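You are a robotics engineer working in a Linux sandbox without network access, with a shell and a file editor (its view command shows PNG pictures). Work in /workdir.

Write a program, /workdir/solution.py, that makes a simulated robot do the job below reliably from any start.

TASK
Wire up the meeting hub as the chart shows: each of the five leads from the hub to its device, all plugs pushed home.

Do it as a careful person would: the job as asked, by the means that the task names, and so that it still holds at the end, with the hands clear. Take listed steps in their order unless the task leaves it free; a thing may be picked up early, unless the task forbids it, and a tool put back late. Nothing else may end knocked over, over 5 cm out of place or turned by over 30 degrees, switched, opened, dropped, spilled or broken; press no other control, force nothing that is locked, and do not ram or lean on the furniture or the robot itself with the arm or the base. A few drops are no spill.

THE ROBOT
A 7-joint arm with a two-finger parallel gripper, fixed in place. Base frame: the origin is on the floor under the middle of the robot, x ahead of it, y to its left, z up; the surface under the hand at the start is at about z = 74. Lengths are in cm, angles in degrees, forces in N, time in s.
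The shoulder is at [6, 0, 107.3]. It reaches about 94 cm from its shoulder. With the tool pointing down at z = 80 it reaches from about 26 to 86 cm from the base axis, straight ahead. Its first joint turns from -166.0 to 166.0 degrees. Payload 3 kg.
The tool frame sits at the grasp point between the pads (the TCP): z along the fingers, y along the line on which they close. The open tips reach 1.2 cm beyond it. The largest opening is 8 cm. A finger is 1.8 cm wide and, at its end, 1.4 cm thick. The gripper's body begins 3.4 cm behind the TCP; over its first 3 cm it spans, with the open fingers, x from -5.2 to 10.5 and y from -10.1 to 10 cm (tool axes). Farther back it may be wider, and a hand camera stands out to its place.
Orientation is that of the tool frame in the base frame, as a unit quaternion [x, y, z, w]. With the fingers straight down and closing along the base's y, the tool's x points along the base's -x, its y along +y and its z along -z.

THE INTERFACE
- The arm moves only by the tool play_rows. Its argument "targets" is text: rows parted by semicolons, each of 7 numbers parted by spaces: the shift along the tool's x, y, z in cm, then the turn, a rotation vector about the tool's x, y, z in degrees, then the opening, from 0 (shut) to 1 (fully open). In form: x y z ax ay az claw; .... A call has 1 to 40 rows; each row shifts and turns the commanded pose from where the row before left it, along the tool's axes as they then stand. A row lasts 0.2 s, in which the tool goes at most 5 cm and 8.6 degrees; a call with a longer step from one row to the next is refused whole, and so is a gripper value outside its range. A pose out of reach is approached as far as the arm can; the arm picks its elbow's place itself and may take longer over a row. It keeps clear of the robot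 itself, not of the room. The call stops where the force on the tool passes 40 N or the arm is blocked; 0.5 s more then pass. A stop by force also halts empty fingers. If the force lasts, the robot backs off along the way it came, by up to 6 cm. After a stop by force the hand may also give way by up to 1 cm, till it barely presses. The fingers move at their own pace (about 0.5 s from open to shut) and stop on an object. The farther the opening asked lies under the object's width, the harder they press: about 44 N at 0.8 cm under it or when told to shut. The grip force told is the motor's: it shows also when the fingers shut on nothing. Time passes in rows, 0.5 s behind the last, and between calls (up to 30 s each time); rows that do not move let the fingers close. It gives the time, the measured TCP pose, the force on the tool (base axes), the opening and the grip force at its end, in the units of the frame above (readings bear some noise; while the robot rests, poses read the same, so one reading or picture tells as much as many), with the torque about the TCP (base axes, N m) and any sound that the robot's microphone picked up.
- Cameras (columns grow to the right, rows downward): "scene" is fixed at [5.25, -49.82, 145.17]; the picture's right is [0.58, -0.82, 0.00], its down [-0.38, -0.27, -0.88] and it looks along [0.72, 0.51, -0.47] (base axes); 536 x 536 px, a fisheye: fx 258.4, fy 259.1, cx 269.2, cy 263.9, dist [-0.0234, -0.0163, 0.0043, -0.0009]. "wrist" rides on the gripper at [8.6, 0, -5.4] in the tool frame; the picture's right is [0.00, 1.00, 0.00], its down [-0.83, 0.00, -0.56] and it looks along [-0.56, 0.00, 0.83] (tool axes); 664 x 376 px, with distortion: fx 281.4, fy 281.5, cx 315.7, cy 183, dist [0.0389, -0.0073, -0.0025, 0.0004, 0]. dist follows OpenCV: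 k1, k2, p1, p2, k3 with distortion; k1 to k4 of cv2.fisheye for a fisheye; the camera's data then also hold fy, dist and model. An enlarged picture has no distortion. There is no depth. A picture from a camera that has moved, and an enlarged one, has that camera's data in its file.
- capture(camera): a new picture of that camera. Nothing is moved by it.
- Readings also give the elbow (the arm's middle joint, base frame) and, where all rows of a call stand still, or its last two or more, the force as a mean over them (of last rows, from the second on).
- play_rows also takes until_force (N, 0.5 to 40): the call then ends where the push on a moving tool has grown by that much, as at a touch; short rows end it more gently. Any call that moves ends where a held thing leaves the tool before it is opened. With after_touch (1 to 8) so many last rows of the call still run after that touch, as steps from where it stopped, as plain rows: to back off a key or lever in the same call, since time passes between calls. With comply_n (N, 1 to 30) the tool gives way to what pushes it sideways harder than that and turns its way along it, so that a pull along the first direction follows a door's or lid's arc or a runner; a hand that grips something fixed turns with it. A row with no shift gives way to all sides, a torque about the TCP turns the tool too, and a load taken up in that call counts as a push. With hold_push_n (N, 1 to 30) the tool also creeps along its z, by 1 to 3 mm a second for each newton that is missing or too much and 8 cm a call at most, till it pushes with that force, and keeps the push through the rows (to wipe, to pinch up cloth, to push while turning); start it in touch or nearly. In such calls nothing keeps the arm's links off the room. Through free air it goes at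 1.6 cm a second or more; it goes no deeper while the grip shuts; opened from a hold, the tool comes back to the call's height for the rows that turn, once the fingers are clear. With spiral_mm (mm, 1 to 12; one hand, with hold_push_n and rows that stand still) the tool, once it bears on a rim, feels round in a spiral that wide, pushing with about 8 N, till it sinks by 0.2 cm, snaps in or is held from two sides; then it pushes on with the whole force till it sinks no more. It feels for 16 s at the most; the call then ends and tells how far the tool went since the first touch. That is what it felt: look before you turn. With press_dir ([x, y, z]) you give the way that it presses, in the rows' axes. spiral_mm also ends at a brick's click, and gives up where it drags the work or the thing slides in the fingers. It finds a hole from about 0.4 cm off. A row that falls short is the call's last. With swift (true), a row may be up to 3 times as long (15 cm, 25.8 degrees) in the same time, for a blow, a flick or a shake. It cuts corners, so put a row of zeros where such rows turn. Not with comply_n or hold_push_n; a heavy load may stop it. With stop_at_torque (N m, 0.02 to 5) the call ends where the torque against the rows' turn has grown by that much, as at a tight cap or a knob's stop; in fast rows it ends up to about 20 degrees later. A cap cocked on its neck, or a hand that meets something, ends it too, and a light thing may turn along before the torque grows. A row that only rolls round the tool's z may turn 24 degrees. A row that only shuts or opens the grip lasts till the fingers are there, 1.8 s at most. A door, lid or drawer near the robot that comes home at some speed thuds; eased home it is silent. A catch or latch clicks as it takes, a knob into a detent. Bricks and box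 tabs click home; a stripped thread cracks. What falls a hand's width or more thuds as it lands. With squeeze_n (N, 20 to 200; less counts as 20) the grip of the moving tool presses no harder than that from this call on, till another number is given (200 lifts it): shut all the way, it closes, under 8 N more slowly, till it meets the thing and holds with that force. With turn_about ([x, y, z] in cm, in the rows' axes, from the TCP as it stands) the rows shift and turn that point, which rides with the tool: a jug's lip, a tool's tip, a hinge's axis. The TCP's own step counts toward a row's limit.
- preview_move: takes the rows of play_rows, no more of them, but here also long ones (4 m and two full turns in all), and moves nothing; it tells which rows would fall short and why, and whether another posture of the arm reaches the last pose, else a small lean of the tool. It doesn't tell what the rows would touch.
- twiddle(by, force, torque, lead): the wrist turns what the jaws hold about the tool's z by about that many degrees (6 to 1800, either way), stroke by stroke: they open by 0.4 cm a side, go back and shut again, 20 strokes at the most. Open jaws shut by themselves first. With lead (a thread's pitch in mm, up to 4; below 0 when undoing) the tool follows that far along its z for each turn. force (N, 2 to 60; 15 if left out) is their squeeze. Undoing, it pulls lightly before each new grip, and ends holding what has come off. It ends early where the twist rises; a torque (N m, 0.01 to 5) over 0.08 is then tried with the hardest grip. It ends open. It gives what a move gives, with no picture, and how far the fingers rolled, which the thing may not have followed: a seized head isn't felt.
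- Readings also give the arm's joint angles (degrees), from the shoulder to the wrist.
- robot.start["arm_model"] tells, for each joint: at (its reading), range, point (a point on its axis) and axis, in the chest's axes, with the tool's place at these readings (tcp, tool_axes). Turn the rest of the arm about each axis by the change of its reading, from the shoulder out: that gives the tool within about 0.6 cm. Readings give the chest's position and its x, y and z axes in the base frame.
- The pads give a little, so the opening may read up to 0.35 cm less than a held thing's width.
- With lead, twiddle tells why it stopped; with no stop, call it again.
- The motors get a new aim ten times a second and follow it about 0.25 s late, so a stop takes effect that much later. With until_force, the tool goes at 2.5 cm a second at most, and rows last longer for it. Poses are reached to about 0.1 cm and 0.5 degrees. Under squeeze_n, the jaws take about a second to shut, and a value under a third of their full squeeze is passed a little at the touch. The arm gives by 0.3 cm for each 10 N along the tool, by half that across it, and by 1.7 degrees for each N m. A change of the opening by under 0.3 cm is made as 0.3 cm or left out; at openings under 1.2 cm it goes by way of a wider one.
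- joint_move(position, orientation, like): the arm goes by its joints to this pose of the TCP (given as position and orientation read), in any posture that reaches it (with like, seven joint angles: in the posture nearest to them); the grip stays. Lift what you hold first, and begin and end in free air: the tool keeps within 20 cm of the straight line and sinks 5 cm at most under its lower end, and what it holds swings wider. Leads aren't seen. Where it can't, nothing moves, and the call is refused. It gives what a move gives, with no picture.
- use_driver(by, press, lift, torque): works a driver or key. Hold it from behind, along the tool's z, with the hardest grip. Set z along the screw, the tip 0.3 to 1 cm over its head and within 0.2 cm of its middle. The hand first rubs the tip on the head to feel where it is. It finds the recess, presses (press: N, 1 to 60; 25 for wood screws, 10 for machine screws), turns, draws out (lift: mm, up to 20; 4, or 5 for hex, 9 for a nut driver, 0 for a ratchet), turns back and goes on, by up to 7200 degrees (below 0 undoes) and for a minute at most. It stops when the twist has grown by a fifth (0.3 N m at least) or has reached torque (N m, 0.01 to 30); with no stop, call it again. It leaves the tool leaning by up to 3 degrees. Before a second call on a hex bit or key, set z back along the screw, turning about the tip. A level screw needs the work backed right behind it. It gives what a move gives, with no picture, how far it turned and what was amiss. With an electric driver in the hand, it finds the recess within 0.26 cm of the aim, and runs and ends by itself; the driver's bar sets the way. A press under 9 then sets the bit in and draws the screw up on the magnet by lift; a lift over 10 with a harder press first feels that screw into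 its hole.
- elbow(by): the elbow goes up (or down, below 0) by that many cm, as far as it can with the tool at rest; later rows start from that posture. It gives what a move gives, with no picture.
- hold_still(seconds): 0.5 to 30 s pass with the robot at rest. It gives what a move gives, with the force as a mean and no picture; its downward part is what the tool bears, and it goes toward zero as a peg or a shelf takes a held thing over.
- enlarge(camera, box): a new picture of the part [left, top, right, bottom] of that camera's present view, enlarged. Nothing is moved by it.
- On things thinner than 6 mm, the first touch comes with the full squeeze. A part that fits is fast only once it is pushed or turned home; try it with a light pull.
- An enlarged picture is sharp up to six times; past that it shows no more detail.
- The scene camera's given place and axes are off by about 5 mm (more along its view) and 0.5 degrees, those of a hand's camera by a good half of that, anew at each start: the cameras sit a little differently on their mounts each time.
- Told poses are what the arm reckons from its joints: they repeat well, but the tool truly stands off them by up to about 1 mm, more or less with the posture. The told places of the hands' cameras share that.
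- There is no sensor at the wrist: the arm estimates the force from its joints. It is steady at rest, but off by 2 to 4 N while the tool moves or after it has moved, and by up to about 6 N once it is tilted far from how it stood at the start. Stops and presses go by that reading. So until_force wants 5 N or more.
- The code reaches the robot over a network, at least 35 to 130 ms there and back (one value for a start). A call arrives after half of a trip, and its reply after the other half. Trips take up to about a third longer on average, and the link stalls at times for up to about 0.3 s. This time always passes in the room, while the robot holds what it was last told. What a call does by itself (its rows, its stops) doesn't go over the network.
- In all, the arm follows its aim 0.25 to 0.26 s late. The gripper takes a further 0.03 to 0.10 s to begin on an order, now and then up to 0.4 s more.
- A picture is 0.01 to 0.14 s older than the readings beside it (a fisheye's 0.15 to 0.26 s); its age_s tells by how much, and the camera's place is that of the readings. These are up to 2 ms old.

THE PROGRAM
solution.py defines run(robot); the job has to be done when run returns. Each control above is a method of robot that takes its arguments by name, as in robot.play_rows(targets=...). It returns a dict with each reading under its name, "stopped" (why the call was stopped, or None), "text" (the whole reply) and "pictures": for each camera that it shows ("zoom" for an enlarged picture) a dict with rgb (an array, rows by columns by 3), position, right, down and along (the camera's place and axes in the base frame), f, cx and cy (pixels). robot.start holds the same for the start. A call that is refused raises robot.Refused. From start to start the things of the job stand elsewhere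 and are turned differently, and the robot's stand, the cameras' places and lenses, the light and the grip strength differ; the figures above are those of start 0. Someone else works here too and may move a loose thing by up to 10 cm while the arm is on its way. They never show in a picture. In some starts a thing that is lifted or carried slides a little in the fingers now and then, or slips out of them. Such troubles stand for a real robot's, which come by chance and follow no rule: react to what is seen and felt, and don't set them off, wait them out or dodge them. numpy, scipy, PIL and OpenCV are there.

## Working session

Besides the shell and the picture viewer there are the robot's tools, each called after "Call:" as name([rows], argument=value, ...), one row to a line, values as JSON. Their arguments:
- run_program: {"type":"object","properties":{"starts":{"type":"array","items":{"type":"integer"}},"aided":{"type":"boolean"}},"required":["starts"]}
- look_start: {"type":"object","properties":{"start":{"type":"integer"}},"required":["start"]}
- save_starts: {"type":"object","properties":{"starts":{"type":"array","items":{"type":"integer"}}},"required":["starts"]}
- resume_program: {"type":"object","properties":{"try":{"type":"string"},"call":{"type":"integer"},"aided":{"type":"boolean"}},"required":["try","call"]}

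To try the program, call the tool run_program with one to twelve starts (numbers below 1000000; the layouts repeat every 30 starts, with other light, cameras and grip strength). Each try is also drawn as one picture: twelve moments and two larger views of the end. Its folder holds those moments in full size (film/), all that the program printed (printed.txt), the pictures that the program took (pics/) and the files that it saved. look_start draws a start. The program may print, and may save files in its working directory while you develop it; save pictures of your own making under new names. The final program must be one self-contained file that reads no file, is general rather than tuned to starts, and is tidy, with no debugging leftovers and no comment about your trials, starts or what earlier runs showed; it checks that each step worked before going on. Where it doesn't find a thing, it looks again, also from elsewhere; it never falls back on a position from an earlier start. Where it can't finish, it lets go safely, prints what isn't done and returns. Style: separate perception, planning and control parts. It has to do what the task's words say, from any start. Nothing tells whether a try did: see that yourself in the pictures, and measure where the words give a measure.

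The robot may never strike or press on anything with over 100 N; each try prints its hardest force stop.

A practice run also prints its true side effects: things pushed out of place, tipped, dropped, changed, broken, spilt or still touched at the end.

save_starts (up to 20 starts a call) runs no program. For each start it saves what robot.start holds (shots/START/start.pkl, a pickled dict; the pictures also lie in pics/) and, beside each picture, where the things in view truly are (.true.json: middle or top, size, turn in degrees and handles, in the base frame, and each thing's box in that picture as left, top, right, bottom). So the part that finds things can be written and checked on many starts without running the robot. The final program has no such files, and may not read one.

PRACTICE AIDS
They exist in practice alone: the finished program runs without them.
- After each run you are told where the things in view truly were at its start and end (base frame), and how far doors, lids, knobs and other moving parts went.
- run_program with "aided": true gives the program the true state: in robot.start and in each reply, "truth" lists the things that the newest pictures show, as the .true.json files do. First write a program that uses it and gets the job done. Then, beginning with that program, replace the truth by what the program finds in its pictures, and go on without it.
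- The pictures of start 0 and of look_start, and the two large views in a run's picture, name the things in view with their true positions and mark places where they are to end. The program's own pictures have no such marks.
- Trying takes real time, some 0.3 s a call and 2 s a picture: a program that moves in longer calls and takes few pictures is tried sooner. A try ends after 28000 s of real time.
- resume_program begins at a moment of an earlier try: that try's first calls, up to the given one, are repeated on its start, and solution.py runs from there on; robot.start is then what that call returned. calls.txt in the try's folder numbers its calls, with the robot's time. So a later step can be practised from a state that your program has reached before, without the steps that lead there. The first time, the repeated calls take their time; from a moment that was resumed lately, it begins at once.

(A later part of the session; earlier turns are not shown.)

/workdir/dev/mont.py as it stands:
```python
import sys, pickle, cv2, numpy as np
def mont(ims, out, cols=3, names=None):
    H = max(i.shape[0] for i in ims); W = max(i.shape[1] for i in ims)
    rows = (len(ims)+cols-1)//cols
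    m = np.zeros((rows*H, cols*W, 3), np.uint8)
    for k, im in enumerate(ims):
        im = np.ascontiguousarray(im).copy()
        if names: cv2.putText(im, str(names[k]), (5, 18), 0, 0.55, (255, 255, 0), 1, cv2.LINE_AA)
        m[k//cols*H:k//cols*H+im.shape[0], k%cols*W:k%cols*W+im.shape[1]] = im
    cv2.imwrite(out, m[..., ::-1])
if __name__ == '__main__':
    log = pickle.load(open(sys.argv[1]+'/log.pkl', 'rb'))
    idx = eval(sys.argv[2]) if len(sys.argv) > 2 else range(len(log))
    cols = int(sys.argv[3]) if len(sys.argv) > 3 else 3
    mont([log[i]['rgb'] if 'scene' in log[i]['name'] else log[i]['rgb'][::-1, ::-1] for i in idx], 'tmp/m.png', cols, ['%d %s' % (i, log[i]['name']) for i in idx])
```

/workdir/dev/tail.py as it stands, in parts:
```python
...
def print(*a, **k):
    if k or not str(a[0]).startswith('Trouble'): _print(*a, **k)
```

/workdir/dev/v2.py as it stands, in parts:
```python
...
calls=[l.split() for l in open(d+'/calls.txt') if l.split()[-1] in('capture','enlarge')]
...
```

Call:
run_program(starts=[9003,9004,9006,9007,9008,9009,9010,9011,9013,9015,9016,9018])

```text
start 9003: the program ran to its end; ended at 751 s after 507 calls; force stops 0; side effects: none; picture: runs/030_start9003/film.png
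truly, at the start (base frame, cm): green lead middle [16.9, 45.9, 74.3]; green plug middle [26.2, 57.8, 74.6], turned -57.0 degrees; green plug middle [32.4, 47.6, 74.6], turned -59.0 degrees; red lead middle [0.9, 62.9, 74.3]; red plug middle [13.8, 70.9, 74.6], turned -37.0 degrees; orange lead middle [38.4, 33.0, 74.3]; orange plug middle [45.6, 46.3, 74.6], turned -50.0 degrees; orange plug middle [52.7, 38.0, 74.6], turned -50.0 degrees; white lead middle [24.8, 35.8, 74.3]; white plug middle [26.7, 49.6, 74.5], turned -39.0 degrees; white plug middle [38.0, 45.0, 74.5], turned -34.0 degrees; yellow lead middle [44.0, 12.7, 74.2]; yellow plug middle [49.3, 26.9, 74.6], turned -41.0 degrees; yellow plug middle [57.5, 19.6, 74.6], turned -41.0 degrees
truly, at the end (base frame, cm): green lead middle [15.6, 61.6, 75.3]; red lead middle [19.5, 57.0, 75.3]; orange lead middle [40.0, 36.3, 75.3]; orange plug middle [54.0, 40.6, 77.2], turned -45.0 degrees; white lead middle [42.5, 33.9, 75.5]; white plug middle [43.1, 51.1, 77.2], turned -45.0 degrees; white plug middle [61.1, 33.0, 77.2], turned -49.0 degrees; yellow lead middle [49.7, 28.4, 75.6]; yellow plug middle [46.4, 48.1, 77.2], turned -45.0 degrees; yellow plug middle [69.3, 25.2, 77.2], turned -45.0 degrees; sticky note pad middle [82.9, 41.9, 74.5], turned -41.0 degrees; sticky note pad middle [90.6, 34.1, 74.5], turned -52.0 degrees; sticky note pad middle [89.9, 48.9, 74.5], turned -48.0 degrees; sticky note pad middle [97.7, 41.2, 74.5], turned -39.0 degrees
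Trouble with the yellow lead at the hub: stopped in row 3: the force on the tool changed by as much as was asked
All ten plugs are home.

start 9004: the program ran to its end; ended at 765 s after 516 calls; force stops 0; side effects: none; picture: runs/030_start9004/film.png
truly, at the start (base frame, cm): green lead middle [39.0, 30.4, 74.3]; green plug middle [51.0, 39.6, 74.6], turned -74.0 degrees; green plug middle [54.1, 29.1, 74.6], turned -74.0 degrees; red lead middle [32.6, 43.2, 74.3]; red plug middle [47.4, 46.4, 74.6], turned -99.0 degrees; red plug middle [45.7, 35.6, 74.6], turned -100.0 degrees; orange lead middle [38.5, -3.3, 74.3]; orange plug middle [52.4, 3.2, 74.6], turned -86.0 degrees; orange plug middle [52.8, -7.8, 74.6], turned -85.0 degrees; white lead middle [40.0, 6.9, 74.3]; white plug middle [54.3, 7.5, 74.5], turned -104.0 degrees; white plug middle [51.7, -3.2, 74.5], turned -104.0 degrees; yellow lead middle [33.7, -14.7, 74.4]; yellow plug middle [42.9, -2.8, 74.6], turned -62.0 degrees; yellow plug middle [48.5, -12.2, 74.6], turned -58.0 degrees; wiring chart middle [83.6, 16.6, 87.3], turned -90.0 degrees
truly, at the end (base frame, cm): green lead middle [44.4, 38.2, 75.4]; green plug middle [56.9, 52.5, 77.2], turned -90.0 degrees; green plug middle [56.9, 23.8, 77.2], turned -90.0 degrees; red lead middle [43.3, 27.5, 75.2]; red plug middle [56.8, 37.5, 77.2], turned -90.0 degrees; red plug middle [56.9, 19.4, 77.2], turned -90.0 degrees; orange lead middle [43.8, 2.9, 75.2]; orange plug middle [56.9, 15.0, 77.2], turned -90.0 degrees; orange plug middle [56.9, -4.5, 77.2], turned -90.0 degrees; white lead middle [44.1, -0.7, 75.5]; white plug middle [56.6, 10.6, 77.2], turned -90.0 degrees; white plug middle [56.6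, -15.0, 77.2], turned -91.0 degrees; yellow lead middle [45.2, -10.1, 75.4]; yellow plug middle [56.8, 6.2, 77.2], turned -90.0 degrees; yellow plug middle [56.8, -26.2, 77.2], turned -91.0 degrees; sticky note pad middle [78.2, -24.0, 74.5], turned -86.0 degrees
All ten plugs are home.

start 9006: the program ran to its end; ended at 909 s after 614 calls; force stops 0; side effects: none; picture: runs/030_start9006/film.png
truly, at the start (base frame, cm): green lead middle [38.5, 36.4, 74.3]; green plug middle [53.6, 35.4, 74.6], turned -115.0 degrees; green plug middle [49.0, 25.5, 74.6], turned -115.0 degrees; red lead middle [43.5, 54.4, 74.3]; red plug middle [56.9, 47.3, 74.6], turned -97.0 degrees; orange lead middle [31.5, 9.4, 74.0]; orange plug middle [45.4, 15.3, 74.6], turned -88.0 degrees; orange plug middle [45.7, 4.3, 74.6], turned -88.0 degrees; white lead middle [42.0, 8.2, 74.4]; white plug middle [51.1, 19.5, 74.5], turned -60.0 degrees; white plug middle [56.6, 10.0, 74.5], turned -60.0 degrees; yellow lead middle [32.6, -13.4, 74.1]; yellow plug middle [41.9, -1.6, 74.6], turned -60.0 degrees; yellow plug middle [47.5, -11.0, 74.6], turned -60.0 degrees
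truly, at the end (base frame, cm): green lead middle [49.5, 38.4, 75.3]; green plug middle [61.9, 23.8, 77.2], turned -90.0 degrees; red lead middle [48.1, 28.5, 75.4]; red plug middle [61.9, 37.5, 77.2], turned -90.0 degrees; red plug middle [61.8, 19.4, 77.2], turned -90.0 degrees; orange lead middle [48.3, 5.7, 75.4]; orange plug middle [61.9, 15.0, 77.2], turned -90.0 degrees; orange plug middle [61.9, -4.5, 77.2], turned -90.0 degrees; white lead middle [49.0, -2.4, 75.3]; white plug middle [61.6, 10.5, 77.2], turned -89.0 degrees; white plug middle [61.6, -15.0, 77.2], turned -91.0 degrees; yellow lead middle [50.3, -10.1, 75.4]; yellow plug middle [61.8, 6.1, 77.2], turned -89.0 degrees; yellow plug middle [61.8, -26.2, 77.2], turned -90.0 degrees; sticky note pad middle [83.2, -24.0, 74.5], turned -86.0 degrees; sticky note pad middle [83.2, -35.0, 74.5], turned -97.0 degrees
Trouble with the orange lead at its device: a pose was not reached
All ten plugs are home.

start 9007: the program ran to its end; ended at 809 s after 529 calls; force stops 0; side effects: none; picture: runs/030_start9007/film.png
truly, at the start (base frame, cm): green lead middle [45.2, 39.8, 74.3]; green plug middle [59.8, 43.8, 74.6], turned -96.0 degrees; green plug middle [58.7, 32.8, 74.6], turned -96.0 degrees; red lead middle [38.1, 46.4, 74.3]; red plug middle [52.4, 51.3, 74.6], turned -92.0 degrees; red plug middle [52.0, 40.3, 74.6], turned -93.0 degrees; orange lead middle [41.2, 16.7, 74.3]; orange plug middle [56.0, 20.6, 74.6], turned -98.0 degrees; orange plug middle [54.5, 9.8, 74.6], turned -99.0 degrees; white lead middle [45.7, 26.4, 74.3]; white plug middle [60.7, 26.4, 74.5], turned -112.0 degrees; white plug middle [56.5, 16.2, 74.5], turned -108.0 degrees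; yellow lead middle [39.5, 4.0, 74.3]; yellow plug middle [54.3, 0.9, 74.6], turned -119.0 degrees; yellow plug middle [48.4, -7.9, 74.6], turned -125.0 degrees
truly, at the end (base frame, cm): green lead middle [54.4, 43.2, 75.5]; green plug middle [66.8, 57.5, 77.2], turned -90.0 degrees; green plug middle [66.9, 28.8, 77.2], turned -90.0 degrees; red lead middle [53.2, 32.7, 75.3]; red plug middle [66.8, 42.5, 77.2], turned -90.0 degrees; red plug middle [66.9, 24.4, 77.2], turned -90.0 degrees; orange lead middle [53.4, 10.9, 75.3]; orange plug middle [66.9, 20.0, 77.2], turned -90.0 degrees; orange plug middle [66.9, 0.5, 77.2], turned -90.0 degrees; white lead middle [54.0, 2.4, 75.4]; white plug middle [66.6, 15.6, 77.2], turned -89.0 degrees; white plug middle [66.6, -10.0, 77.2], turned -91.0 degrees; yellow lead middle [55.2, -5.1, 75.3]; yellow plug middle [66.9, 11.1, 77.2], turned -90.0 degrees; yellow plug middle [66.8, -21.2, 77.2], turned -91.0 degrees; sticky note pad middle [88.2, -19.0, 74.5], turned -86.0 degrees
Trouble with the orange lead at its device: the plug is not seen to sit straight in the fingers
All ten plugs are home.

start 9008: the program ran to its end; ended at 923 s after 610 calls; force stops 0; side effects: none; picture: runs/030_start9008/film.png
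truly, at the start (base frame, cm): green lead middle [19.6, 44.3, 74.4]; green plug middle [22.5, 59.2, 74.6], turned -30.0 degrees; green plug middle [31.7, 53.4, 74.6], turned -35.0 degrees; red lead middle [6.7, 65.8, 74.3]; red plug middle [13.3, 79.5, 74.6], turned -47.0 degrees; red plug middle [20.8, 71.5, 74.6], turned -47.0 degrees; orange lead middle [49.9, 32.5, 74.3]; orange plug middle [57.3, 45.7, 74.6], turned -50.0 degrees; orange plug middle [64.3, 37.3, 74.6], turned -50.0 degrees; white lead middle [29.6, 41.0, 74.2]; white plug middle [38.9, 52.7, 74.5], turned -56.0 degrees; white plug middle [44.4, 43.2, 74.5], turned -60.0 degrees; yellow lead middle [47.1, 15.6, 74.3]; yellow plug middle [46.9, 30.7, 74.7], turned -20.0 degrees; yellow plug middle [57.2, 26.8, 74.6], turned -20.0 degrees
truly, at the end (base frame, cm): green lead middle [22.2, 61.9, 75.3]; green plug middle [20.8, 80.9, 77.2], turned -45.0 degrees; green plug middle [41.1, 60.6, 77.2], turned -45.0 degrees; red lead middle [28.3, 54.0, 75.2]; red plug middle [31.3, 70.2, 77.2], turned -45.0 degrees; red plug middle [44.2, 57.5, 77.2], turned -45.0 degrees; orange lead middle [44.8, 38.1, 75.2]; orange plug middle [47.3, 54.4, 77.2], turned -45.0 degrees; orange plug middle [61.1, 40.6, 77.2], turned -45.0 degrees; white lead middle [49.4, 34.3, 75.6]; white plug middle [50.2, 51.1, 77.2], turned -45.0 degrees; white plug middle [68.3, 33.0, 77.2], turned -46.0 degrees; yellow lead middle [56.7, 28.4, 75.4]; yellow plug middle [53.5, 48.0, 77.2], turned -44.0 degrees; yellow plug middle [76.4, 25.2, 77.2], turned -46.0 degrees; sticky note pad middle [89.9, 41.9, 74.5], turned -41.0 degrees
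All ten plugs are home.

start 9009: the program ran to its end; ended at 714 s after 489 calls; force stops 0; side effects: none; picture: runs/030_start9009/film.png
truly, at the start (base frame, cm): green lead middle [34.9, 26.5, 74.3]; green plug middle [48.9, 32.3, 74.6], turned -89.0 degrees; green plug middle [49.2, 21.3, 74.6], turned -89.0 degrees; red lead middle [26.9, 36.0, 74.1]; red plug middle [41.4, 40.3, 74.6], turned -95.0 degrees; red plug middle [40.5, 29.3, 74.6], turned -95.0 degrees; orange lead middle [37.1, -1.7, 74.3]; orange plug middle [48.1, 8.9, 74.6], turned -66.0 degrees; orange plug middle [52.2, -1.6, 74.6], turned -69.0 degrees; white lead middle [34.7, 11.4, 74.3]; white plug middle [50.4, 13.7, 74.5], turned -104.0 degrees; white plug middle [45.7, 1.8, 74.5], turned -103.0 degrees; yellow lead middle [35.1, -22.3, 74.3]; yellow plug middle [50.2, -21.8, 74.6], turned -109.0 degrees; yellow plug middle [46.5, -32.2, 74.6], turned -109.0 degrees; wiring chart middle [83.7, -1.5, 87.3], turned -89.0 degrees
truly, at the end (base frame, cm): green lead middle [44.5, 33.5, 75.4]; green plug middle [56.9, 47.5, 77.2], turned -90.0 degrees; green plug middle [56.9, 18.8, 77.2], turned -90.0 degrees; red lead middle [43.3, 22.8, 75.2]; red plug middle [56.9, 32.5, 77.2], turned -90.0 degrees; red plug middle [56.9, 14.4, 77.2], turned -90.0 degrees; orange lead middle [43.4, -0.2, 75.2]; orange plug middle [56.9, 10.0, 77.2], turned -90.0 degrees; orange plug middle [56.9, -9.5, 77.2], turned -90.0 degrees; white lead middle [44.0, -6.9, 75.5]; white plug middle [56.6, 5.6, 77.2], turned -90.0 degrees; white plug middle [56.6, -20.0, 77.2], turned -90.0 degrees; yellow lead middle [45.2, -15.0, 75.4]; yellow plug middle [56.8, 1.2, 77.2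], turned -90.0 degrees; yellow plug middle [56.8, -31.2, 77.2], turned -91.0 degrees; sticky note pad middle [78.2, -29.0, 74.5], turned -86.0 degrees
All ten plugs are home.

start 9010: the program ran to its end; ended at 735 s after 472 calls; force stops 0; side effects: none; picture: runs/030_start9010/film.png
truly, at the start (base frame, cm): green lead middle [39.7, 37.6, 74.4]; green plug middle [55.0, 37.3, 74.6], turned -113.0 degrees; green plug middle [50.7, 27.8, 74.6], turned -110.0 degrees; red lead middle [38.8, 41.5, 74.3]; red plug middle [47.5, 52.8, 74.6], turned -69.0 degrees; red plug middle [54.3, 44.3, 74.6], turned -56.0 degrees; orange lead middle [39.5, -1.2, 74.3]; orange plug middle [54.1, 2.8, 74.6], turned -96.0 degrees; orange plug middle [52.9, -8.2, 74.6], turned -96.0 degrees; white lead middle [40.7, 15.0, 74.2]; white plug middle [54.8, 19.8, 74.5], turned -93.0 degrees; white plug middle [54.2, 8.8, 74.5], turned -93.0 degrees; yellow lead middle [31.0, -8.5, 74.0]; yellow plug middle [45.6, -5.5, 74.6], turned -100.0 degrees; yellow plug middle [43.9, -16.4, 74.6], turned -99.0 degrees
truly, at the end (base frame, cm): green lead middle [49.5, 38.3, 75.2]; red lead middle [48.3, 27.9, 75.3]; orange lead middle [48.7, 3.6, 75.2]; orange plug middle [61.9, -4.5, 77.2], turned -91.0 degrees; white lead middle [49.1, -0.9, 75.4]; white plug middle [61.6, 10.6, 77.1], turned -90.0 degrees; white plug middle [61.6, -15.0, 77.2], turned -91.0 degrees; yellow lead middle [50.2, -10.3, 75.5]; yellow plug middle [61.9, 6.2, 77.2], turned -90.0 degrees; yellow plug middle [61.8, -26.2, 77.2], turned -91.0 degrees; sticky note pad middle [83.2, -24.0, 74.5], turned -86.0 degrees; sticky note pad middle [83.2, -35.0, 74.5], turned -97.0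 degrees; sticky note pad middle [93.2, -24.0, 74.5], turned -93.0 degrees; sticky note pad middle [93.2, -35.0, 74.5], turned -84.0 degrees
All ten plugs are home.

start 9011: the program ran to its end; ended at 753 s after 514 calls; force stops 0; side effects: none; picture: runs/030_start9011/film.png
truly, at the start (base frame, cm): green lead middle [26.1, 45.9, 74.3]; green plug middle [30.9, 60.3, 74.6], turned -40.0 degrees; green plug middle [39.4, 53.3, 74.6], turned -40.0 degrees; red lead middle [12.6, 52.6, 74.3]; red plug middle [10.3, 67.5, 74.6], turned -12.0 degrees; red plug middle [21.0, 65.2, 74.6], turned -12.0 degrees; orange lead middle [52.8, 20.1, 74.3]; orange plug middle [54.3, 35.2, 74.6], turned -27.0 degrees; orange plug middle [64.1, 30.2, 74.6], turned -27.0 degrees; white lead middle [35.9, 31.0, 74.2]; white plug middle [38.0, 45.8, 74.5], turned -30.0 degrees; white plug middle [47.6, 40.4, 74.5], turned -30.0 degrees; yellow lead middle [53.0, 11.6, 74.4]; yellow plug middle [64.4, 21.5, 74.7], turned -68.0 degrees; yellow plug middle [68.1, 11.2, 74.6], turned -71.0 degrees
truly, at the end (base frame, cm): green lead middle [22.3, 54.7, 75.3]; green plug middle [20.8, 73.8, 77.2], turned -45.0 degrees; green plug middle [41.1, 53.5, 77.2], turned -45.0 degrees; red lead middle [28.5, 46.7, 75.4]; red plug middle [31.4, 63.2, 77.2], turned -44.0 degrees; red plug middle [44.2, 50.4, 77.2], turned -45.0 degrees; orange lead middle [44.8, 30.7, 75.3]; orange plug middle [47.3, 47.3, 77.2], turned -45.0 degrees; orange plug middle [61.0, 33.5, 77.2], turned -45.0 degrees; white lead middle [50.5, 25.8, 75.4]; white plug middle [50.2, 44.0, 77.2], turned -45.0 degrees; white plug middle [68.3, 25.9, 77.2], turned -45.0 degrees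; yellow lead middle [56.6, 21.5, 75.3]; yellow plug middle [53.5, 41.0, 77.2], turned -44.0 degrees; yellow plug middle [76.4, 18.2, 77.2], turned -46.0 degrees; sticky note pad middle [89.9, 34.8, 74.5], turned -41.0 degrees
All ten plugs are home.

start 9013: the program ran to its end; ended at 752 s after 509 calls; force stops 0; side effects: none; picture: runs/030_start9013/film.png
truly, at the start (base frame, cm): green lead middle [26.5, 38.8, 74.3]; green plug middle [30.0, 53.6, 74.6], turned -36.0 degrees; green plug middle [39.0, 47.3, 74.6], turned -39.0 degrees; red lead middle [16.2, 60.4, 74.3]; red plug middle [22.6, 74.1, 74.6], turned -46.0 degrees; red plug middle [30.2, 66.2, 74.6], turned -46.0 degrees; orange lead middle [49.3, 27.5, 74.3]; orange plug middle [52.3, 41.6, 74.6], turned -27.0 degrees; orange plug middle [62.1, 36.6, 74.6], turned -27.0 degrees; white lead middle [34.2, 43.5, 74.2]; white plug middle [41.5, 56.7, 74.5], turned -50.0 degrees; white plug middle [48.2, 48.0, 74.5], turned -48.0 degrees; yellow lead middle [40.4, 17.1, 73.9]; yellow plug middle [46.6, 30.8, 74.6], turned -46.0 degrees; yellow plug middle [54.3, 22.9, 74.6], turned -46.0 degrees
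truly, at the end (base frame, cm): green lead middle [23.0, 61.3, 75.5]; red lead middle [26.6, 56.7, 75.2]; orange lead middle [44.5, 38.1, 75.2]; orange plug middle [61.1, 40.6, 77.2], turned -45.0 degrees; white lead middle [50.2, 33.2, 75.4]; white plug middle [50.2, 51.1, 77.2], turned -45.0 degrees; white plug middle [68.3, 33.0, 77.2], turned -45.0 degrees; yellow lead middle [56.7, 28.5, 75.2]; yellow plug middle [53.5, 48.1, 77.2], turned -45.0 degrees; yellow plug middle [76.4, 25.2, 77.2], turned -46.0 degrees; sticky note pad middle [89.9, 41.9, 74.5], turned -41.0 degrees; sticky note pad middle [97.7, 34.1, 74.5], turned -52.0 degrees; sticky note pad middle [97.0, 49.0, 74.5], turned -48.0 degrees; sticky note pad middle [104.8, 41.2, 74.5], turned -39.0 degrees
All ten plugs are home.

start 9015: the program ran to its end; ended at 845 s after 572 calls; force stops 0; side effects: none; picture: runs/030_start9015/film.png
truly, at the start (base frame, cm): green lead middle [23.1, 47.1, 74.5]; green plug middle [29.9, 59.8, 74.6], turned -42.0 degrees; green plug middle [38.0, 52.4, 74.6], turned -43.0 degrees; red lead middle [-4.9, 67.4, 74.3]; red plug middle [5.0, 78.9, 74.6], turned -62.0 degrees; red plug middle [10.2, 69.2, 74.6], turned -62.0 degrees; orange lead middle [21.7, 34.7, 74.3]; orange plug middle [32.8, 44.9, 74.6], turned -69.0 degrees; orange plug middle [36.8, 34.7, 74.6], turned -67.0 degrees; white lead middle [28.8, 40.0, 74.2]; white plug middle [33.0, 54.5, 74.5], turned -44.0 degrees; white plug middle [41.5, 47.4, 74.5], turned -40.0 degrees; yellow lead middle [56.3, 13.5, 74.3]; yellow plug middle [53.4, 28.3, 74.6], turned -10.0 degrees; yellow plug middle [64.3, 26.4, 74.6], turned -10.0 degrees
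truly, at the end (base frame, cm): green lead middle [15.4, 61.6, 75.3]; green plug middle [13.7, 80.9, 77.2], turned -45.0 degrees; green plug middle [34.0, 60.6, 77.2], turned -45.0 degrees; red lead middle [19.3, 57.3, 75.4]; red plug middle [24.3, 70.3, 77.2], turned -45.0 degrees; red plug middle [37.1, 57.5, 77.2], turned -45.0 degrees; orange lead middle [37.9, 37.6, 75.2]; orange plug middle [40.2, 54.4, 77.2], turned -45.0 degrees; orange plug middle [54.0, 40.6, 77.2], turned -45.0 degrees; white lead middle [43.2, 33.1, 75.6]; white plug middle [43.1, 51.1, 77.3], turned -45.0 degrees; white plug middle [61.2, 33.0, 77.2], turned -46.0 degrees; yellow lead middle [49.7, 28.4, 75.4]; yellow plug middle [46.4, 48.1, 77.2], turned -45.0 degrees; yellow plug middle [69.3, 25.2, 77.2], turned -46.0 degrees; sticky note pad middle [82.9, 41.9, 74.5], turned -41.0 degrees
All ten plugs are home.

start 9016: the program ran to its end; ended at 987 s after 636 calls; force stops 2, the hardest at 40 N; side effects: none; picture: runs/030_start9016/film.png
truly, at the start (base frame, cm): green lead middle [2.4, 51.1, 74.5]; green plug middle [15.3, 58.7, 74.6], turned -79.0 degrees; green plug middle [17.4, 47.9, 74.6], turned -81.0 degrees; red lead middle [-5.3, 49.4, 74.0]; red plug middle [9.5, 49.4, 74.6], turned -72.0 degrees; orange lead middle [36.8, 25.7, 74.3]; orange plug middle [42.7, 39.7, 74.6], turned -44.0 degrees; orange plug middle [50.6, 32.0, 74.6], turned -44.0 degrees; white lead middle [21.5, 40.3, 74.2]; white plug middle [29.1, 53.1, 74.5], turned -52.0 degrees; white plug middle [35.8, 44.5, 74.5], turned -52.0 degrees; yellow lead middle [45.0, 7.9, 74.3]; yellow plug middle [48.8, 22.5, 74.6], turned -36.0 degrees; yellow plug middle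 [57.7, 16.0, 74.6], turned -36.0 degrees; wiring chart middle [56.0, 68.8, 87.3], turned -42.0 degrees
truly, at the end (base frame, cm): green lead middle [11.3, 58.6, 75.4]; green plug middle [30.5, 57.1, 77.2], turned -45.0 degrees; red lead middle [18.0, 50.2, 75.2]; red plug middle [20.7, 66.7, 77.2], turned -45.0 degrees; red plug middle [33.6, 53.9, 77.2], turned -45.0 degrees; orange lead middle [37.1, 32.6, 75.3]; orange plug middle [36.7, 50.8, 77.2], turned -45.0 degrees; orange plug middle [50.5, 37.0, 77.2], turned -45.0 degrees; white lead middle [39.2, 30.2, 75.5]; white plug middle [39.6, 47.6, 77.2], turned -45.0 degrees; white plug middle [57.7, 29.4, 77.2], turned -45.0 degrees; yellow lead middle [46.2, 24.9, 75.3]; yellow plug middle [42.9, 44.5, 77.2], turned -45.0 degrees; yellow plug middle [65.8, 21.7, 77.2], turned -46.0 degrees; sticky note pad middle [79.3, 38.3, 74.5], turned -41.0 degrees; sticky note pad middle [87.1, 30.5, 74.5], turned -52.0 degrees
Trouble with the orange lead at the hub: the fingers came down on something
Trouble with the orange lead at the hub: the fingers came down on something
Trouble with the orange lead at the hub: the fingers closed to 1.5 cm, not on what was meant
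All ten plugs are home.

start 9018: the program ran to its end; ended at 843 s after 535 calls; force stops 0; side effects: none; picture: runs/030_start9018/film.png
truly, at the start (base frame, cm): green lead middle [8.9, 52.7, 74.3]; green plug middle [18.1, 64.8, 74.6], turned -59.0 degrees; green plug middle [23.8, 55.4, 74.6], turned -59.0 degrees; red lead middle [-3.8, 72.7, 74.3]; orange lead middle [34.8, 31.7, 74.3]; orange plug middle [46.9, 40.9, 74.6], turned -74.0 degrees; orange plug middle [49.8, 30.3, 74.6], turned -75.0 degrees; white lead middle [29.1, 39.9, 74.3]; white plug middle [32.8, 54.2, 74.5], turned -35.0 degrees; white plug middle [41.8, 47.9, 74.5], turned -35.0 degrees; yellow lead middle [52.3, 15.5, 74.3]; yellow plug middle [60.2, 28.3, 74.6], turned -53.0 degrees; yellow plug middle [66.8, 19.5, 74.6], turned -53.0 degrees
truly, at the end (base frame, cm): green lead middle [15.3, 61.8, 75.3]; red lead middle [21.7, 53.7, 75.4]; orange lead middle [39.6, 40.9, 75.5]; orange plug middle [54.0, 40.5, 77.2], turned -45.0 degrees; white lead middle [42.5, 35.1, 75.3]; white plug middle [43.1, 51.1, 77.2], turned -45.0 degrees; white plug middle [61.3, 33.0, 77.2], turned -45.0 degrees; yellow lead middle [50.2, 28.3, 75.1]; yellow plug middle [46.4, 48.1, 77.2], turned -43.0 degrees; yellow plug middle [69.3, 25.2, 77.2], turned -46.0 degrees; sticky note pad middle [82.9, 41.9, 74.5], turned -41.0 degrees; sticky note pad middle [90.6, 34.1, 74.5], turned -52.0 degrees; sticky note pad middle [89.9, 48.9, 74.5], turned -48.0 degrees; sticky note pad middle [97.7, 41.2, 74.5], turned -39.0 degrees
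All ten plugs are home.
```

```bash
cd /workdir/dev; cat > w1.py <<'E'
import glob,os,cv2,sys
from mont import mont
ims=[];names=[]
for d,k in (('030_start9003',-2),('025_start3003',-2),('030_start9015',-2),('030_start9018',-2),('025_start3007',-2),('025_start3007',-5),('029_start6005',-5),('030_start9007',-5)):
    files=sorted(glob.glob('/workdir/runs/'+d+'/pics/*zoom.png'),key=lambda f:int(os.path.basename(f).split('_')[0]))
    im=cv2.imread(files[k])[::-1,::-1,::-1]; h,w=im.shape[:2]; im=im[:, w//2-h//2:w//2+h//2]; ims.append(cv2.resize(im,(420,420),interpolation=cv2.INTER_CUBIC)); names.append(d[4:]+str(k))
mont(ims,'/workdir/tmp/m.png',4,names)
E
python w1.py; grep -A14 "END the white lead at the hub" ../runs/029_start6005/notes.txt | cut -c1-200; grep "seated white" ../runs/029_start6005/notes.txt;  grep -h "seated white" ../runs/02[0129]_*/notes.txt | sed 's/.*white \[ *//' | awk '{print $1}' | sort -n | tr '\n' ' '
```

```text
[261 420s] END the white lead at the hub [-7.5 10.1  0.5] 27 0000100111
[261 420s] step plug_in 4.3 4.3 open 4.7 gap 0.5 back 1 Hold(lean=28, setback=2.85, cost=0.8) [-8.7  9.5  1.9] None 0
[271 436s] grip 1.58 [-0.02 -0.07 -0.15] [-2.3 -0.9  0.1] [2.1, 39.4, 21.1, 136.6, -8.0, -17.6, -26.7]
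[281 453s] plate [ 0.   -0.03 -0.04] [28.5, 23.2, -13.1, 149.3, 9.4, -18.8, 8.0]
[281 453s] fit 0.43
[281 453s] held [ 0.   -0.1   0.29] [-1.1  4.9 -0.2] 1.58
[284 462s] in [-0.96  0.03 -0.07] [-2.2 -1.9 -1.4] [] [36.5, 36.4, -13.4, 138.4, 16.8, -24.2, 10.5]
[285 479s] spiral [-0.31 -0.15 -0.32] [-5.2  0.9 -0.4] ['stopped in row 2: it sank and bears again, or is held from two sides; the commanded pose is now the measured one']
[286 480s] push -3.26 [-15.5   0.6   2.3] ['heard: snap']
[301 499s] tangle r<g- g<r- o<g-+ o<w- w<g+ g<w+ y<w+ | rH 2.5 gD 3.2 yH 5.4 rD 10.8 gH 15.7
[303 502s] END the red lead at the hub [-16.   21.9   0.6] 42 0000110111
[303 502s] step plug_in 2.0 2.0 open 2.8 gap 0.5 back 1 Hold(lean=15, setback=2.1, cost=0.0) [-16.5  21.5   1.8] None 0
[308 512s] grip 1.1 [-0.04 -0.01 -0.11] [-0.7 -0.1 -0.1] [44.2, 34.2, -0.8, 131.9, -1.2, -1.2, 2.7]
[315 523s] plate [ 0.03  0.05 -0.04] [45.4, 28.0, -13.8, 127.7, -8.4, 12.5, 41.6]
[315 523s] fit 0.63
[555 922s] seated white [0.04 0.12 0.03] 0.78 [ 7.1 13.3  7.2]
[561 926s] seated white [ 0.16 -0.06  0.02] 0.91 [ 7.2 14.   7.8]
-0.44 -0.01 -0.01 -0. 0. 0.01 0.01 0.01 0.02 0.02 0.02 0.02 0.03 0.03 0.03 0.04 0.04 0.04 0.04 0.04 0.05 0.05 0.05 0.05 0.06 0.06 0.06 0.06 0.06 0.06 0.06 0.07 0.07 0.07 0.07 0.07 0.07 0.07 0.07 0.08 0.08 0.08 0.08 0.08 0.08 0.08 0.09 0.09 0.09 0.09 0.09 0.09 0.09 0.1 0.1 0.1 0.1 0.1 0.1 0.1 0.11 0.11 0.11 0.11 0.11 0.11 0.11 0.11 0.12 0.12 0.12 0.12 0.12 0.12 0.12 0.12 0.12 0.12 0.13 0.13 0.13 0.13 0.14 0.14 0.14 0.14 0.15 0.15 0.16 0.16 0.16 0.16 0.17 0.19 0.19 0.2 
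```

View /workdir/tmp/m.png

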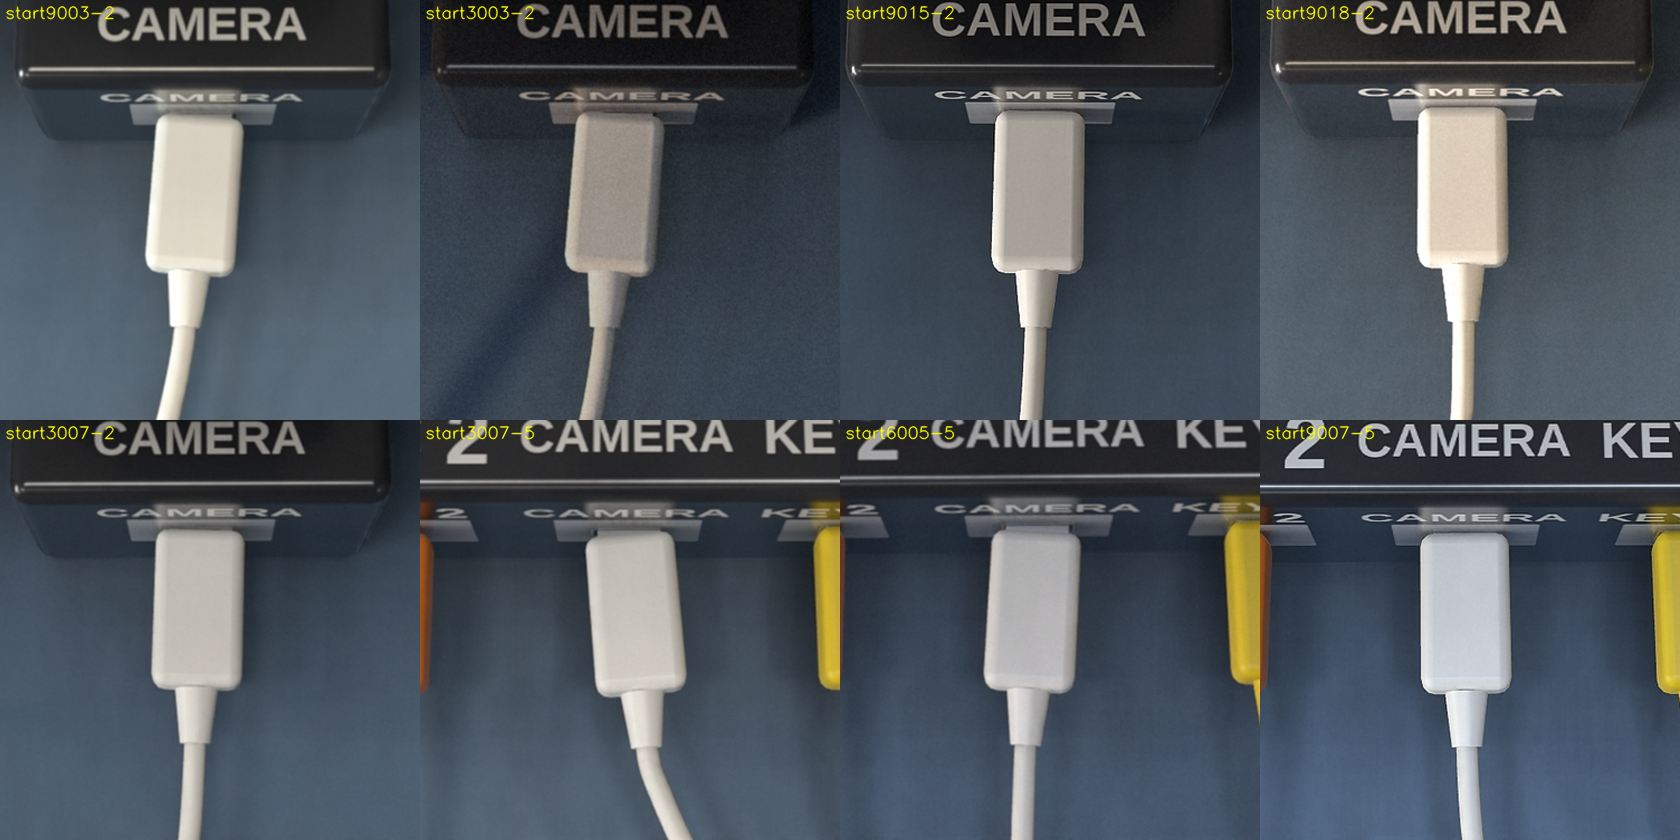

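```bash
cd /workdir/dev; python - <<'E'
import glob,re,numpy as np
np.set_printoptions(precision=2,suppress=True,linewidth=200)
def nums(s): return [float(v) for v in re.findall(r'-?\d+\.?\d*(?:e[-+]\d+)?', s)]
A=[]
for d in sorted(glob.glob('/workdir/runs/02[0129]_*')):
    s=np.array([nums(l.split('] ',1)[1])[:4] for l in open(d+'/notes.txt') if 'seated' in l][-10:])
    if len(s)<10: continue
    dx=s[:,0]-np.median(s[:,0]); dy=s[:,1]-np.median(s[:,1]); A.append(dx)
    if dx.min()<-0.08 or abs(dy).max()>0.12: print(d[-9:],'%.2f'%np.median(s[:,0]),dx,dy)
A=np.array(A); print(A.mean(0),A.std(0),len(A))
E
```

```text
_start272 0.12 [-0.03 -0.01 -0.14  0.04 -0.09 -0.13  0.02  0.01  0.01  0.08] [-0.03  0.02 -0.01 -0.01 -0.01  0.15 -0.04  0.06  0.17  0.01]
_start277 0.04 [ 0.01  0.04  0.02 -0.09 -0.01  0.   -0.01  0.05 -0.01 -0.01] [-0.   -0.01  0.1  -0.    0.01 -0.06 -0.01  0.01  0.01  0.01]
_start282 0.13 [-0.1   0.01 -0.06  0.04 -0.01 -0.09  0.02  0.02  0.01 -0.06] [-0.03 -0.01  0.01 -0.01  0.01 -0.03 -0.01  0.07  0.01  0.02]
_start285 0.07 [-0.02 -0.14  0.04  0.08  0.    0.   -0.04  0.03  0.03 -0.01] [ 0.   -0.02  0.    0.    0.02 -0.03 -0.05  0.06  0.03  0.04]
_start300 0.10 [-0.01  0.04 -0.1   0.02 -0.01 -0.02  0.01 -0.04  0.01  0.05] [ 0.01  0.    0.01  0.   -0.02 -0.02 -0.05  0.02 -0.03  0.01]
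_start302 0.05 [-0.06 -0.09  0.    0.04  0.    0.03  0.   -0.04  0.03  0.03] [ 0.01 -0.    0.01 -0.04  0.01  0.03 -0.03 -0.04 -0.    0.01]
_start308 0.15 [-0.14  0.08  0.02  0.07 -0.01  0.01  0.01 -0.1  -0.04 -0.05] [ 0.01  0.02 -0.01 -0.01 -0.01 -0.01 -0.01  0.    0.01  0.07]
_start313 0.06 [-0.03  0.    0.06  0.06 -0.08 -0.04  0.06 -0.    0.05 -0.06] [-0.03  0.    0.    0.01 -0.04 -0.04 -0.04 -0.01  0.    0.03]
_start316 0.11 [-0.02 -0.16  0.07  0.11 -0.09 -0.04 -0.01  0.05  0.01  0.  ] [-0.02  0.03  0.03 -0.01 -0.02 -0.07  0.02 -0.02  0.01  0.05]
_start318 0.06 [ 0.    0.06  0.04 -0.06 -0.14  0.01 -0.04  0.    0.01 -0.01] [-0.01  0.    0.03 -0.02 -0.02  0.   -0.02  0.    0.09  0.11]
_start319 0.13 [-0.1   0.    0.02 -0.08  0.01 -0.03  0.    0.04 -0.05  0.02] [-0.01  0.06  0.12 -0.02  0.03 -0.06 -0.06  0.    0.05 -0.02]
_start320 0.11 [-0.03 -0.15  0.09  0.07 -0.1  -0.    0.06  0.01  0.01 -0.02] [-0.    0.   -0.01  0.07  0.03 -0.06 -0.03  0.02 -0.02  0.04]
_start321 0.14 [-0.12  0.04  0.06 -0.08  0.02 -0.02 -0.02 -0.05  0.05  0.06] [-0.03  0.01 -0.01 -0.01 -0.01  0.02 -0.04  0.04  0.02  0.01]
_start324 0.07 [-0.09 -0.05  0.06  0.02 -0.04 -0.03  0.04 -0.01  0.02  0.01] [-0.02 -0.03  0.04  0.   -0.02  0.   -0.01  0.04 -0.01  0.01]
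_start325 0.12 [-0.01  0.06  0.02 -0.12  0.01 -0.07  0.   -0.15  0.    0.  ] [ 0.09  0.   -0.06  0.08  0.   -0.01  0.05 -0.01 -0.06  0.07]
_start326 0.07 [-0.04  0.01 -0.04  0.05 -0.14  0.02 -0.01 -0.04  0.04  0.04] [-0.02  0.02  0.01  0.1  -0.03 -0.06 -0.01 -0.01  0.08  0.19]
_start331 0.06 [-0.04 -0.09 -0.03  0.07  0.04 -0.01  0.    0.    0.06  0.03] [-0.01 -0.02  0.04  0.04 -0.02 -0.07 -0.07  0.02  0.01  0.07]
_start336 0.11 [ 0.    0.03  0.07  0.   -0.15 -0.02 -0.02 -0.11  0.01  0.02] [-0.04  0.    0.02  0.02 -0.   -0.06 -0.07  0.06 -0.    0.  ]
_start342 0.13 [-0.12 -0.05  0.02  0.03 -0.12  0.02  0.01 -0.09  0.    0.  ] [-0.01  0.    0.    0.    0.    0.01 -0.05  0.    0.03  0.01]
_start344 0.01 [-0.03  0.12  0.11  0.1  -0.04 -0.01  0.01  0.01 -0.01 -0.03] [ 0.12  0.04 -0.   -0.05 -0.07  0.04 -0.03  0.   -0.07  0.04]
_start347 0.11 [-0.09 -0.04 -0.16  0.04 -0.06 -0.03  0.02  0.05  0.08  0.05] [-0.15  0.01 -0.01  0.04  0.02  0.05  0.01 -0.11 -0.04 -0.09]
_start352 0.11 [-0.01  0.02  0.04 -0.07  0.01 -0.   -0.01 -0.08  0.04  0.02] [-0.03  0.01  0.01  0.04 -0.03  0.01 -0.03 -0.   -0.    0.07]
_start353 0.10 [ 0.01 -0.17  0.05  0.04 -0.09 -0.04 -0.01  0.01 -0.09  0.08] [-0.    0.05 -0.07 -0.   -0.03  0.02  0.    0.09 -0.01  0.03]
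_start358 0.12 [-0.09 -0.01  0.03  0.05  0.    0.    0.01  0.03  0.    0.  ] [ 0.04 -0.01  0.02 -0.01  0.01 -0.01 -0.04  0.04  0.06 -0.01]
start6002 0.08 [-0.01  0.    0.05 -0.1   0.01 -0.02  0.03 -0.02  0.   -0.01] [-0.06 -0.03  0.    0.    0.   -0.01  0.03  0.04  0.03  0.  ]
start6005 0.15 [-0.04  0.06  0.06  0.05 -0.01 -0.11  0.   -0.03  0.01 -0.06] [-0.02  0.04  0.01  0.03 -0.01  0.12 -0.02 -0.01 -0.06  0.03]
start6012 0.10 [-0.16  0.    0.02  0.06  0.   -0.08  0.01  0.03  0.   -0.04] [-0.04  0.03  0.02  0.03  0.02 -0.03 -0.03  0.   -0.   -0.01]
start6019 0.09 [-0.03  0.    0.01 -0.13  0.   -0.04  0.03  0.01 -0.07  0.01] [ 0.04  0.02  0.01 -0.03 -0.01 -0.01 -0.    0.02 -0.03  0.03]
start6020 0.11 [-0.06  0.02  0.01  0.02 -0.01 -0.11  0.   -0.12  0.   -0.05] [-0.03  0.02 -0.01  0.06  0.02 -0.08 -0.01  0.01  0.01 -0.03]
start6049 0.08 [-0.18  0.01  0.07 -0.12 -0.12  0.   -0.01 -0.03  0.1   0.05] [-0.03 -0.    0.07  0.03  0.04 -0.01 -0.04  0.01  0.01 -0.  ]
[-0.04 -0.    0.02  0.02 -0.03 -0.03  0.   -0.01  0.01  0.  ] [0.05 0.06 0.05 0.06 0.05 0.03 0.02 0.05 0.03 0.03] 47
```

```bash
cd /workdir/dev; timeout 200 python v2.py 9016 316 "range(0,18)" 0.6; cd ..; python - <<'E'
L=[l.split() for l in open('runs/030_start9016/calls.txt')]
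t=0;out=[]
for l in L:
    c=int(l[0]);tt=float(l[1]);k=l[-1]
    if c>=70 and k!='joint_move':
        out.append({'capture':'c','enlarge':'e%d'%c,'play_rows':'%.1f'%(tt-t)}[k])
    t=tt
print(' '.join(out).replace('c c c c c ','\n'))
E
```

```text
c e73 1.5 3.0 2.0 1.3 3.5 4.8 e85 e89 e90 5.3 1.0 1.9 1.2 1.1 1.2 1.2 0.9 1.4 2.4 1.4 
e113 1.6 2.9 1.9 1.4 3.4 3.3 e126 e129 e130 4.6 0.9 2.3 1.2 1.1 1.2 1.0 1.4 2.4 1.7 
e153 1.6 3.0 2.1 1.3 3.5 5.3 e167 e170 e171 4.5 0.9 2.3 1.2 1.1 1.2 0.9 1.8 2.5 1.5 
e196 1.4 2.9 1.9 1.3 3.6 11.3 e206 e208 e209 4.5 1.0 1.7 9.7 1.1 1.2 0.9 1.8 3.1 1.5 
e233 1.3 3.2 1.9 1.3 3.5 13.7 e247 e250 e251 4.6 0.9 1.7 1.2 1.1 1.2 1.0 1.3 2.4 1.6 
e274 1.5 3.2 1.9 2.3 6.4 1.3 1.3 2.9 1.6 
e301 2.6 3.0 1.6 1.4 3.6 2.2 e312 e314 e315 4.5 1.0 0.9 1.8 1.3 1.1 1.2 1.0 1.3 3.0 1.5 
e339 1.7 3.0 1.8 1.4 3.5 5.4 e348 e350 e351 4.6 0.9 2.3 1.2 1.2 0.9 1.2 3.0 1.5 
e374 1.5 3.0 1.8 1.4 3.6 9.4 e383 e385 e386 5.2 1.0 2.2 1.2 1.1 1.2 1.0 1.7 2.9 1.6 
e412 1.6 2.7 1.2 1.3 3.3 5.5 e423 e426 e427 4.5 1.0 1.6 6.4 1.1 1.2 1.0 0.9 1.2 0.9 2.4 2.3 3.1 e443 e446 e447 4.6 0.9 1.0 1.0 2.3 1.2 1.1 1.0 1.2 2.4 1.6 
e471 1.5 2.5 1.3 10.6 1.3 
e494 1.4 2.6 1.4 10.6 1.4 
e517 1.5 3.2 1.9 1.8 4.4 1.4 1.3 2.9 1.5 
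e542 3.1 3.2 1.9 0.7 1.1 11.5 1.4 
e564 3.2 3.2 1.8 2.1 7.9 1.4 1.2 2.9 1.6 
e588 3.5 2.8 1.1 1.4 3.3 6.5 e597 e599 e600 4.5 1.0 2.0 1.1 1.2 1.1 1.2 1.0 1.3 2.9 e616 e618 e620 e622 e624 e626 e628 e630 e632 e634 1.5 1.7
```

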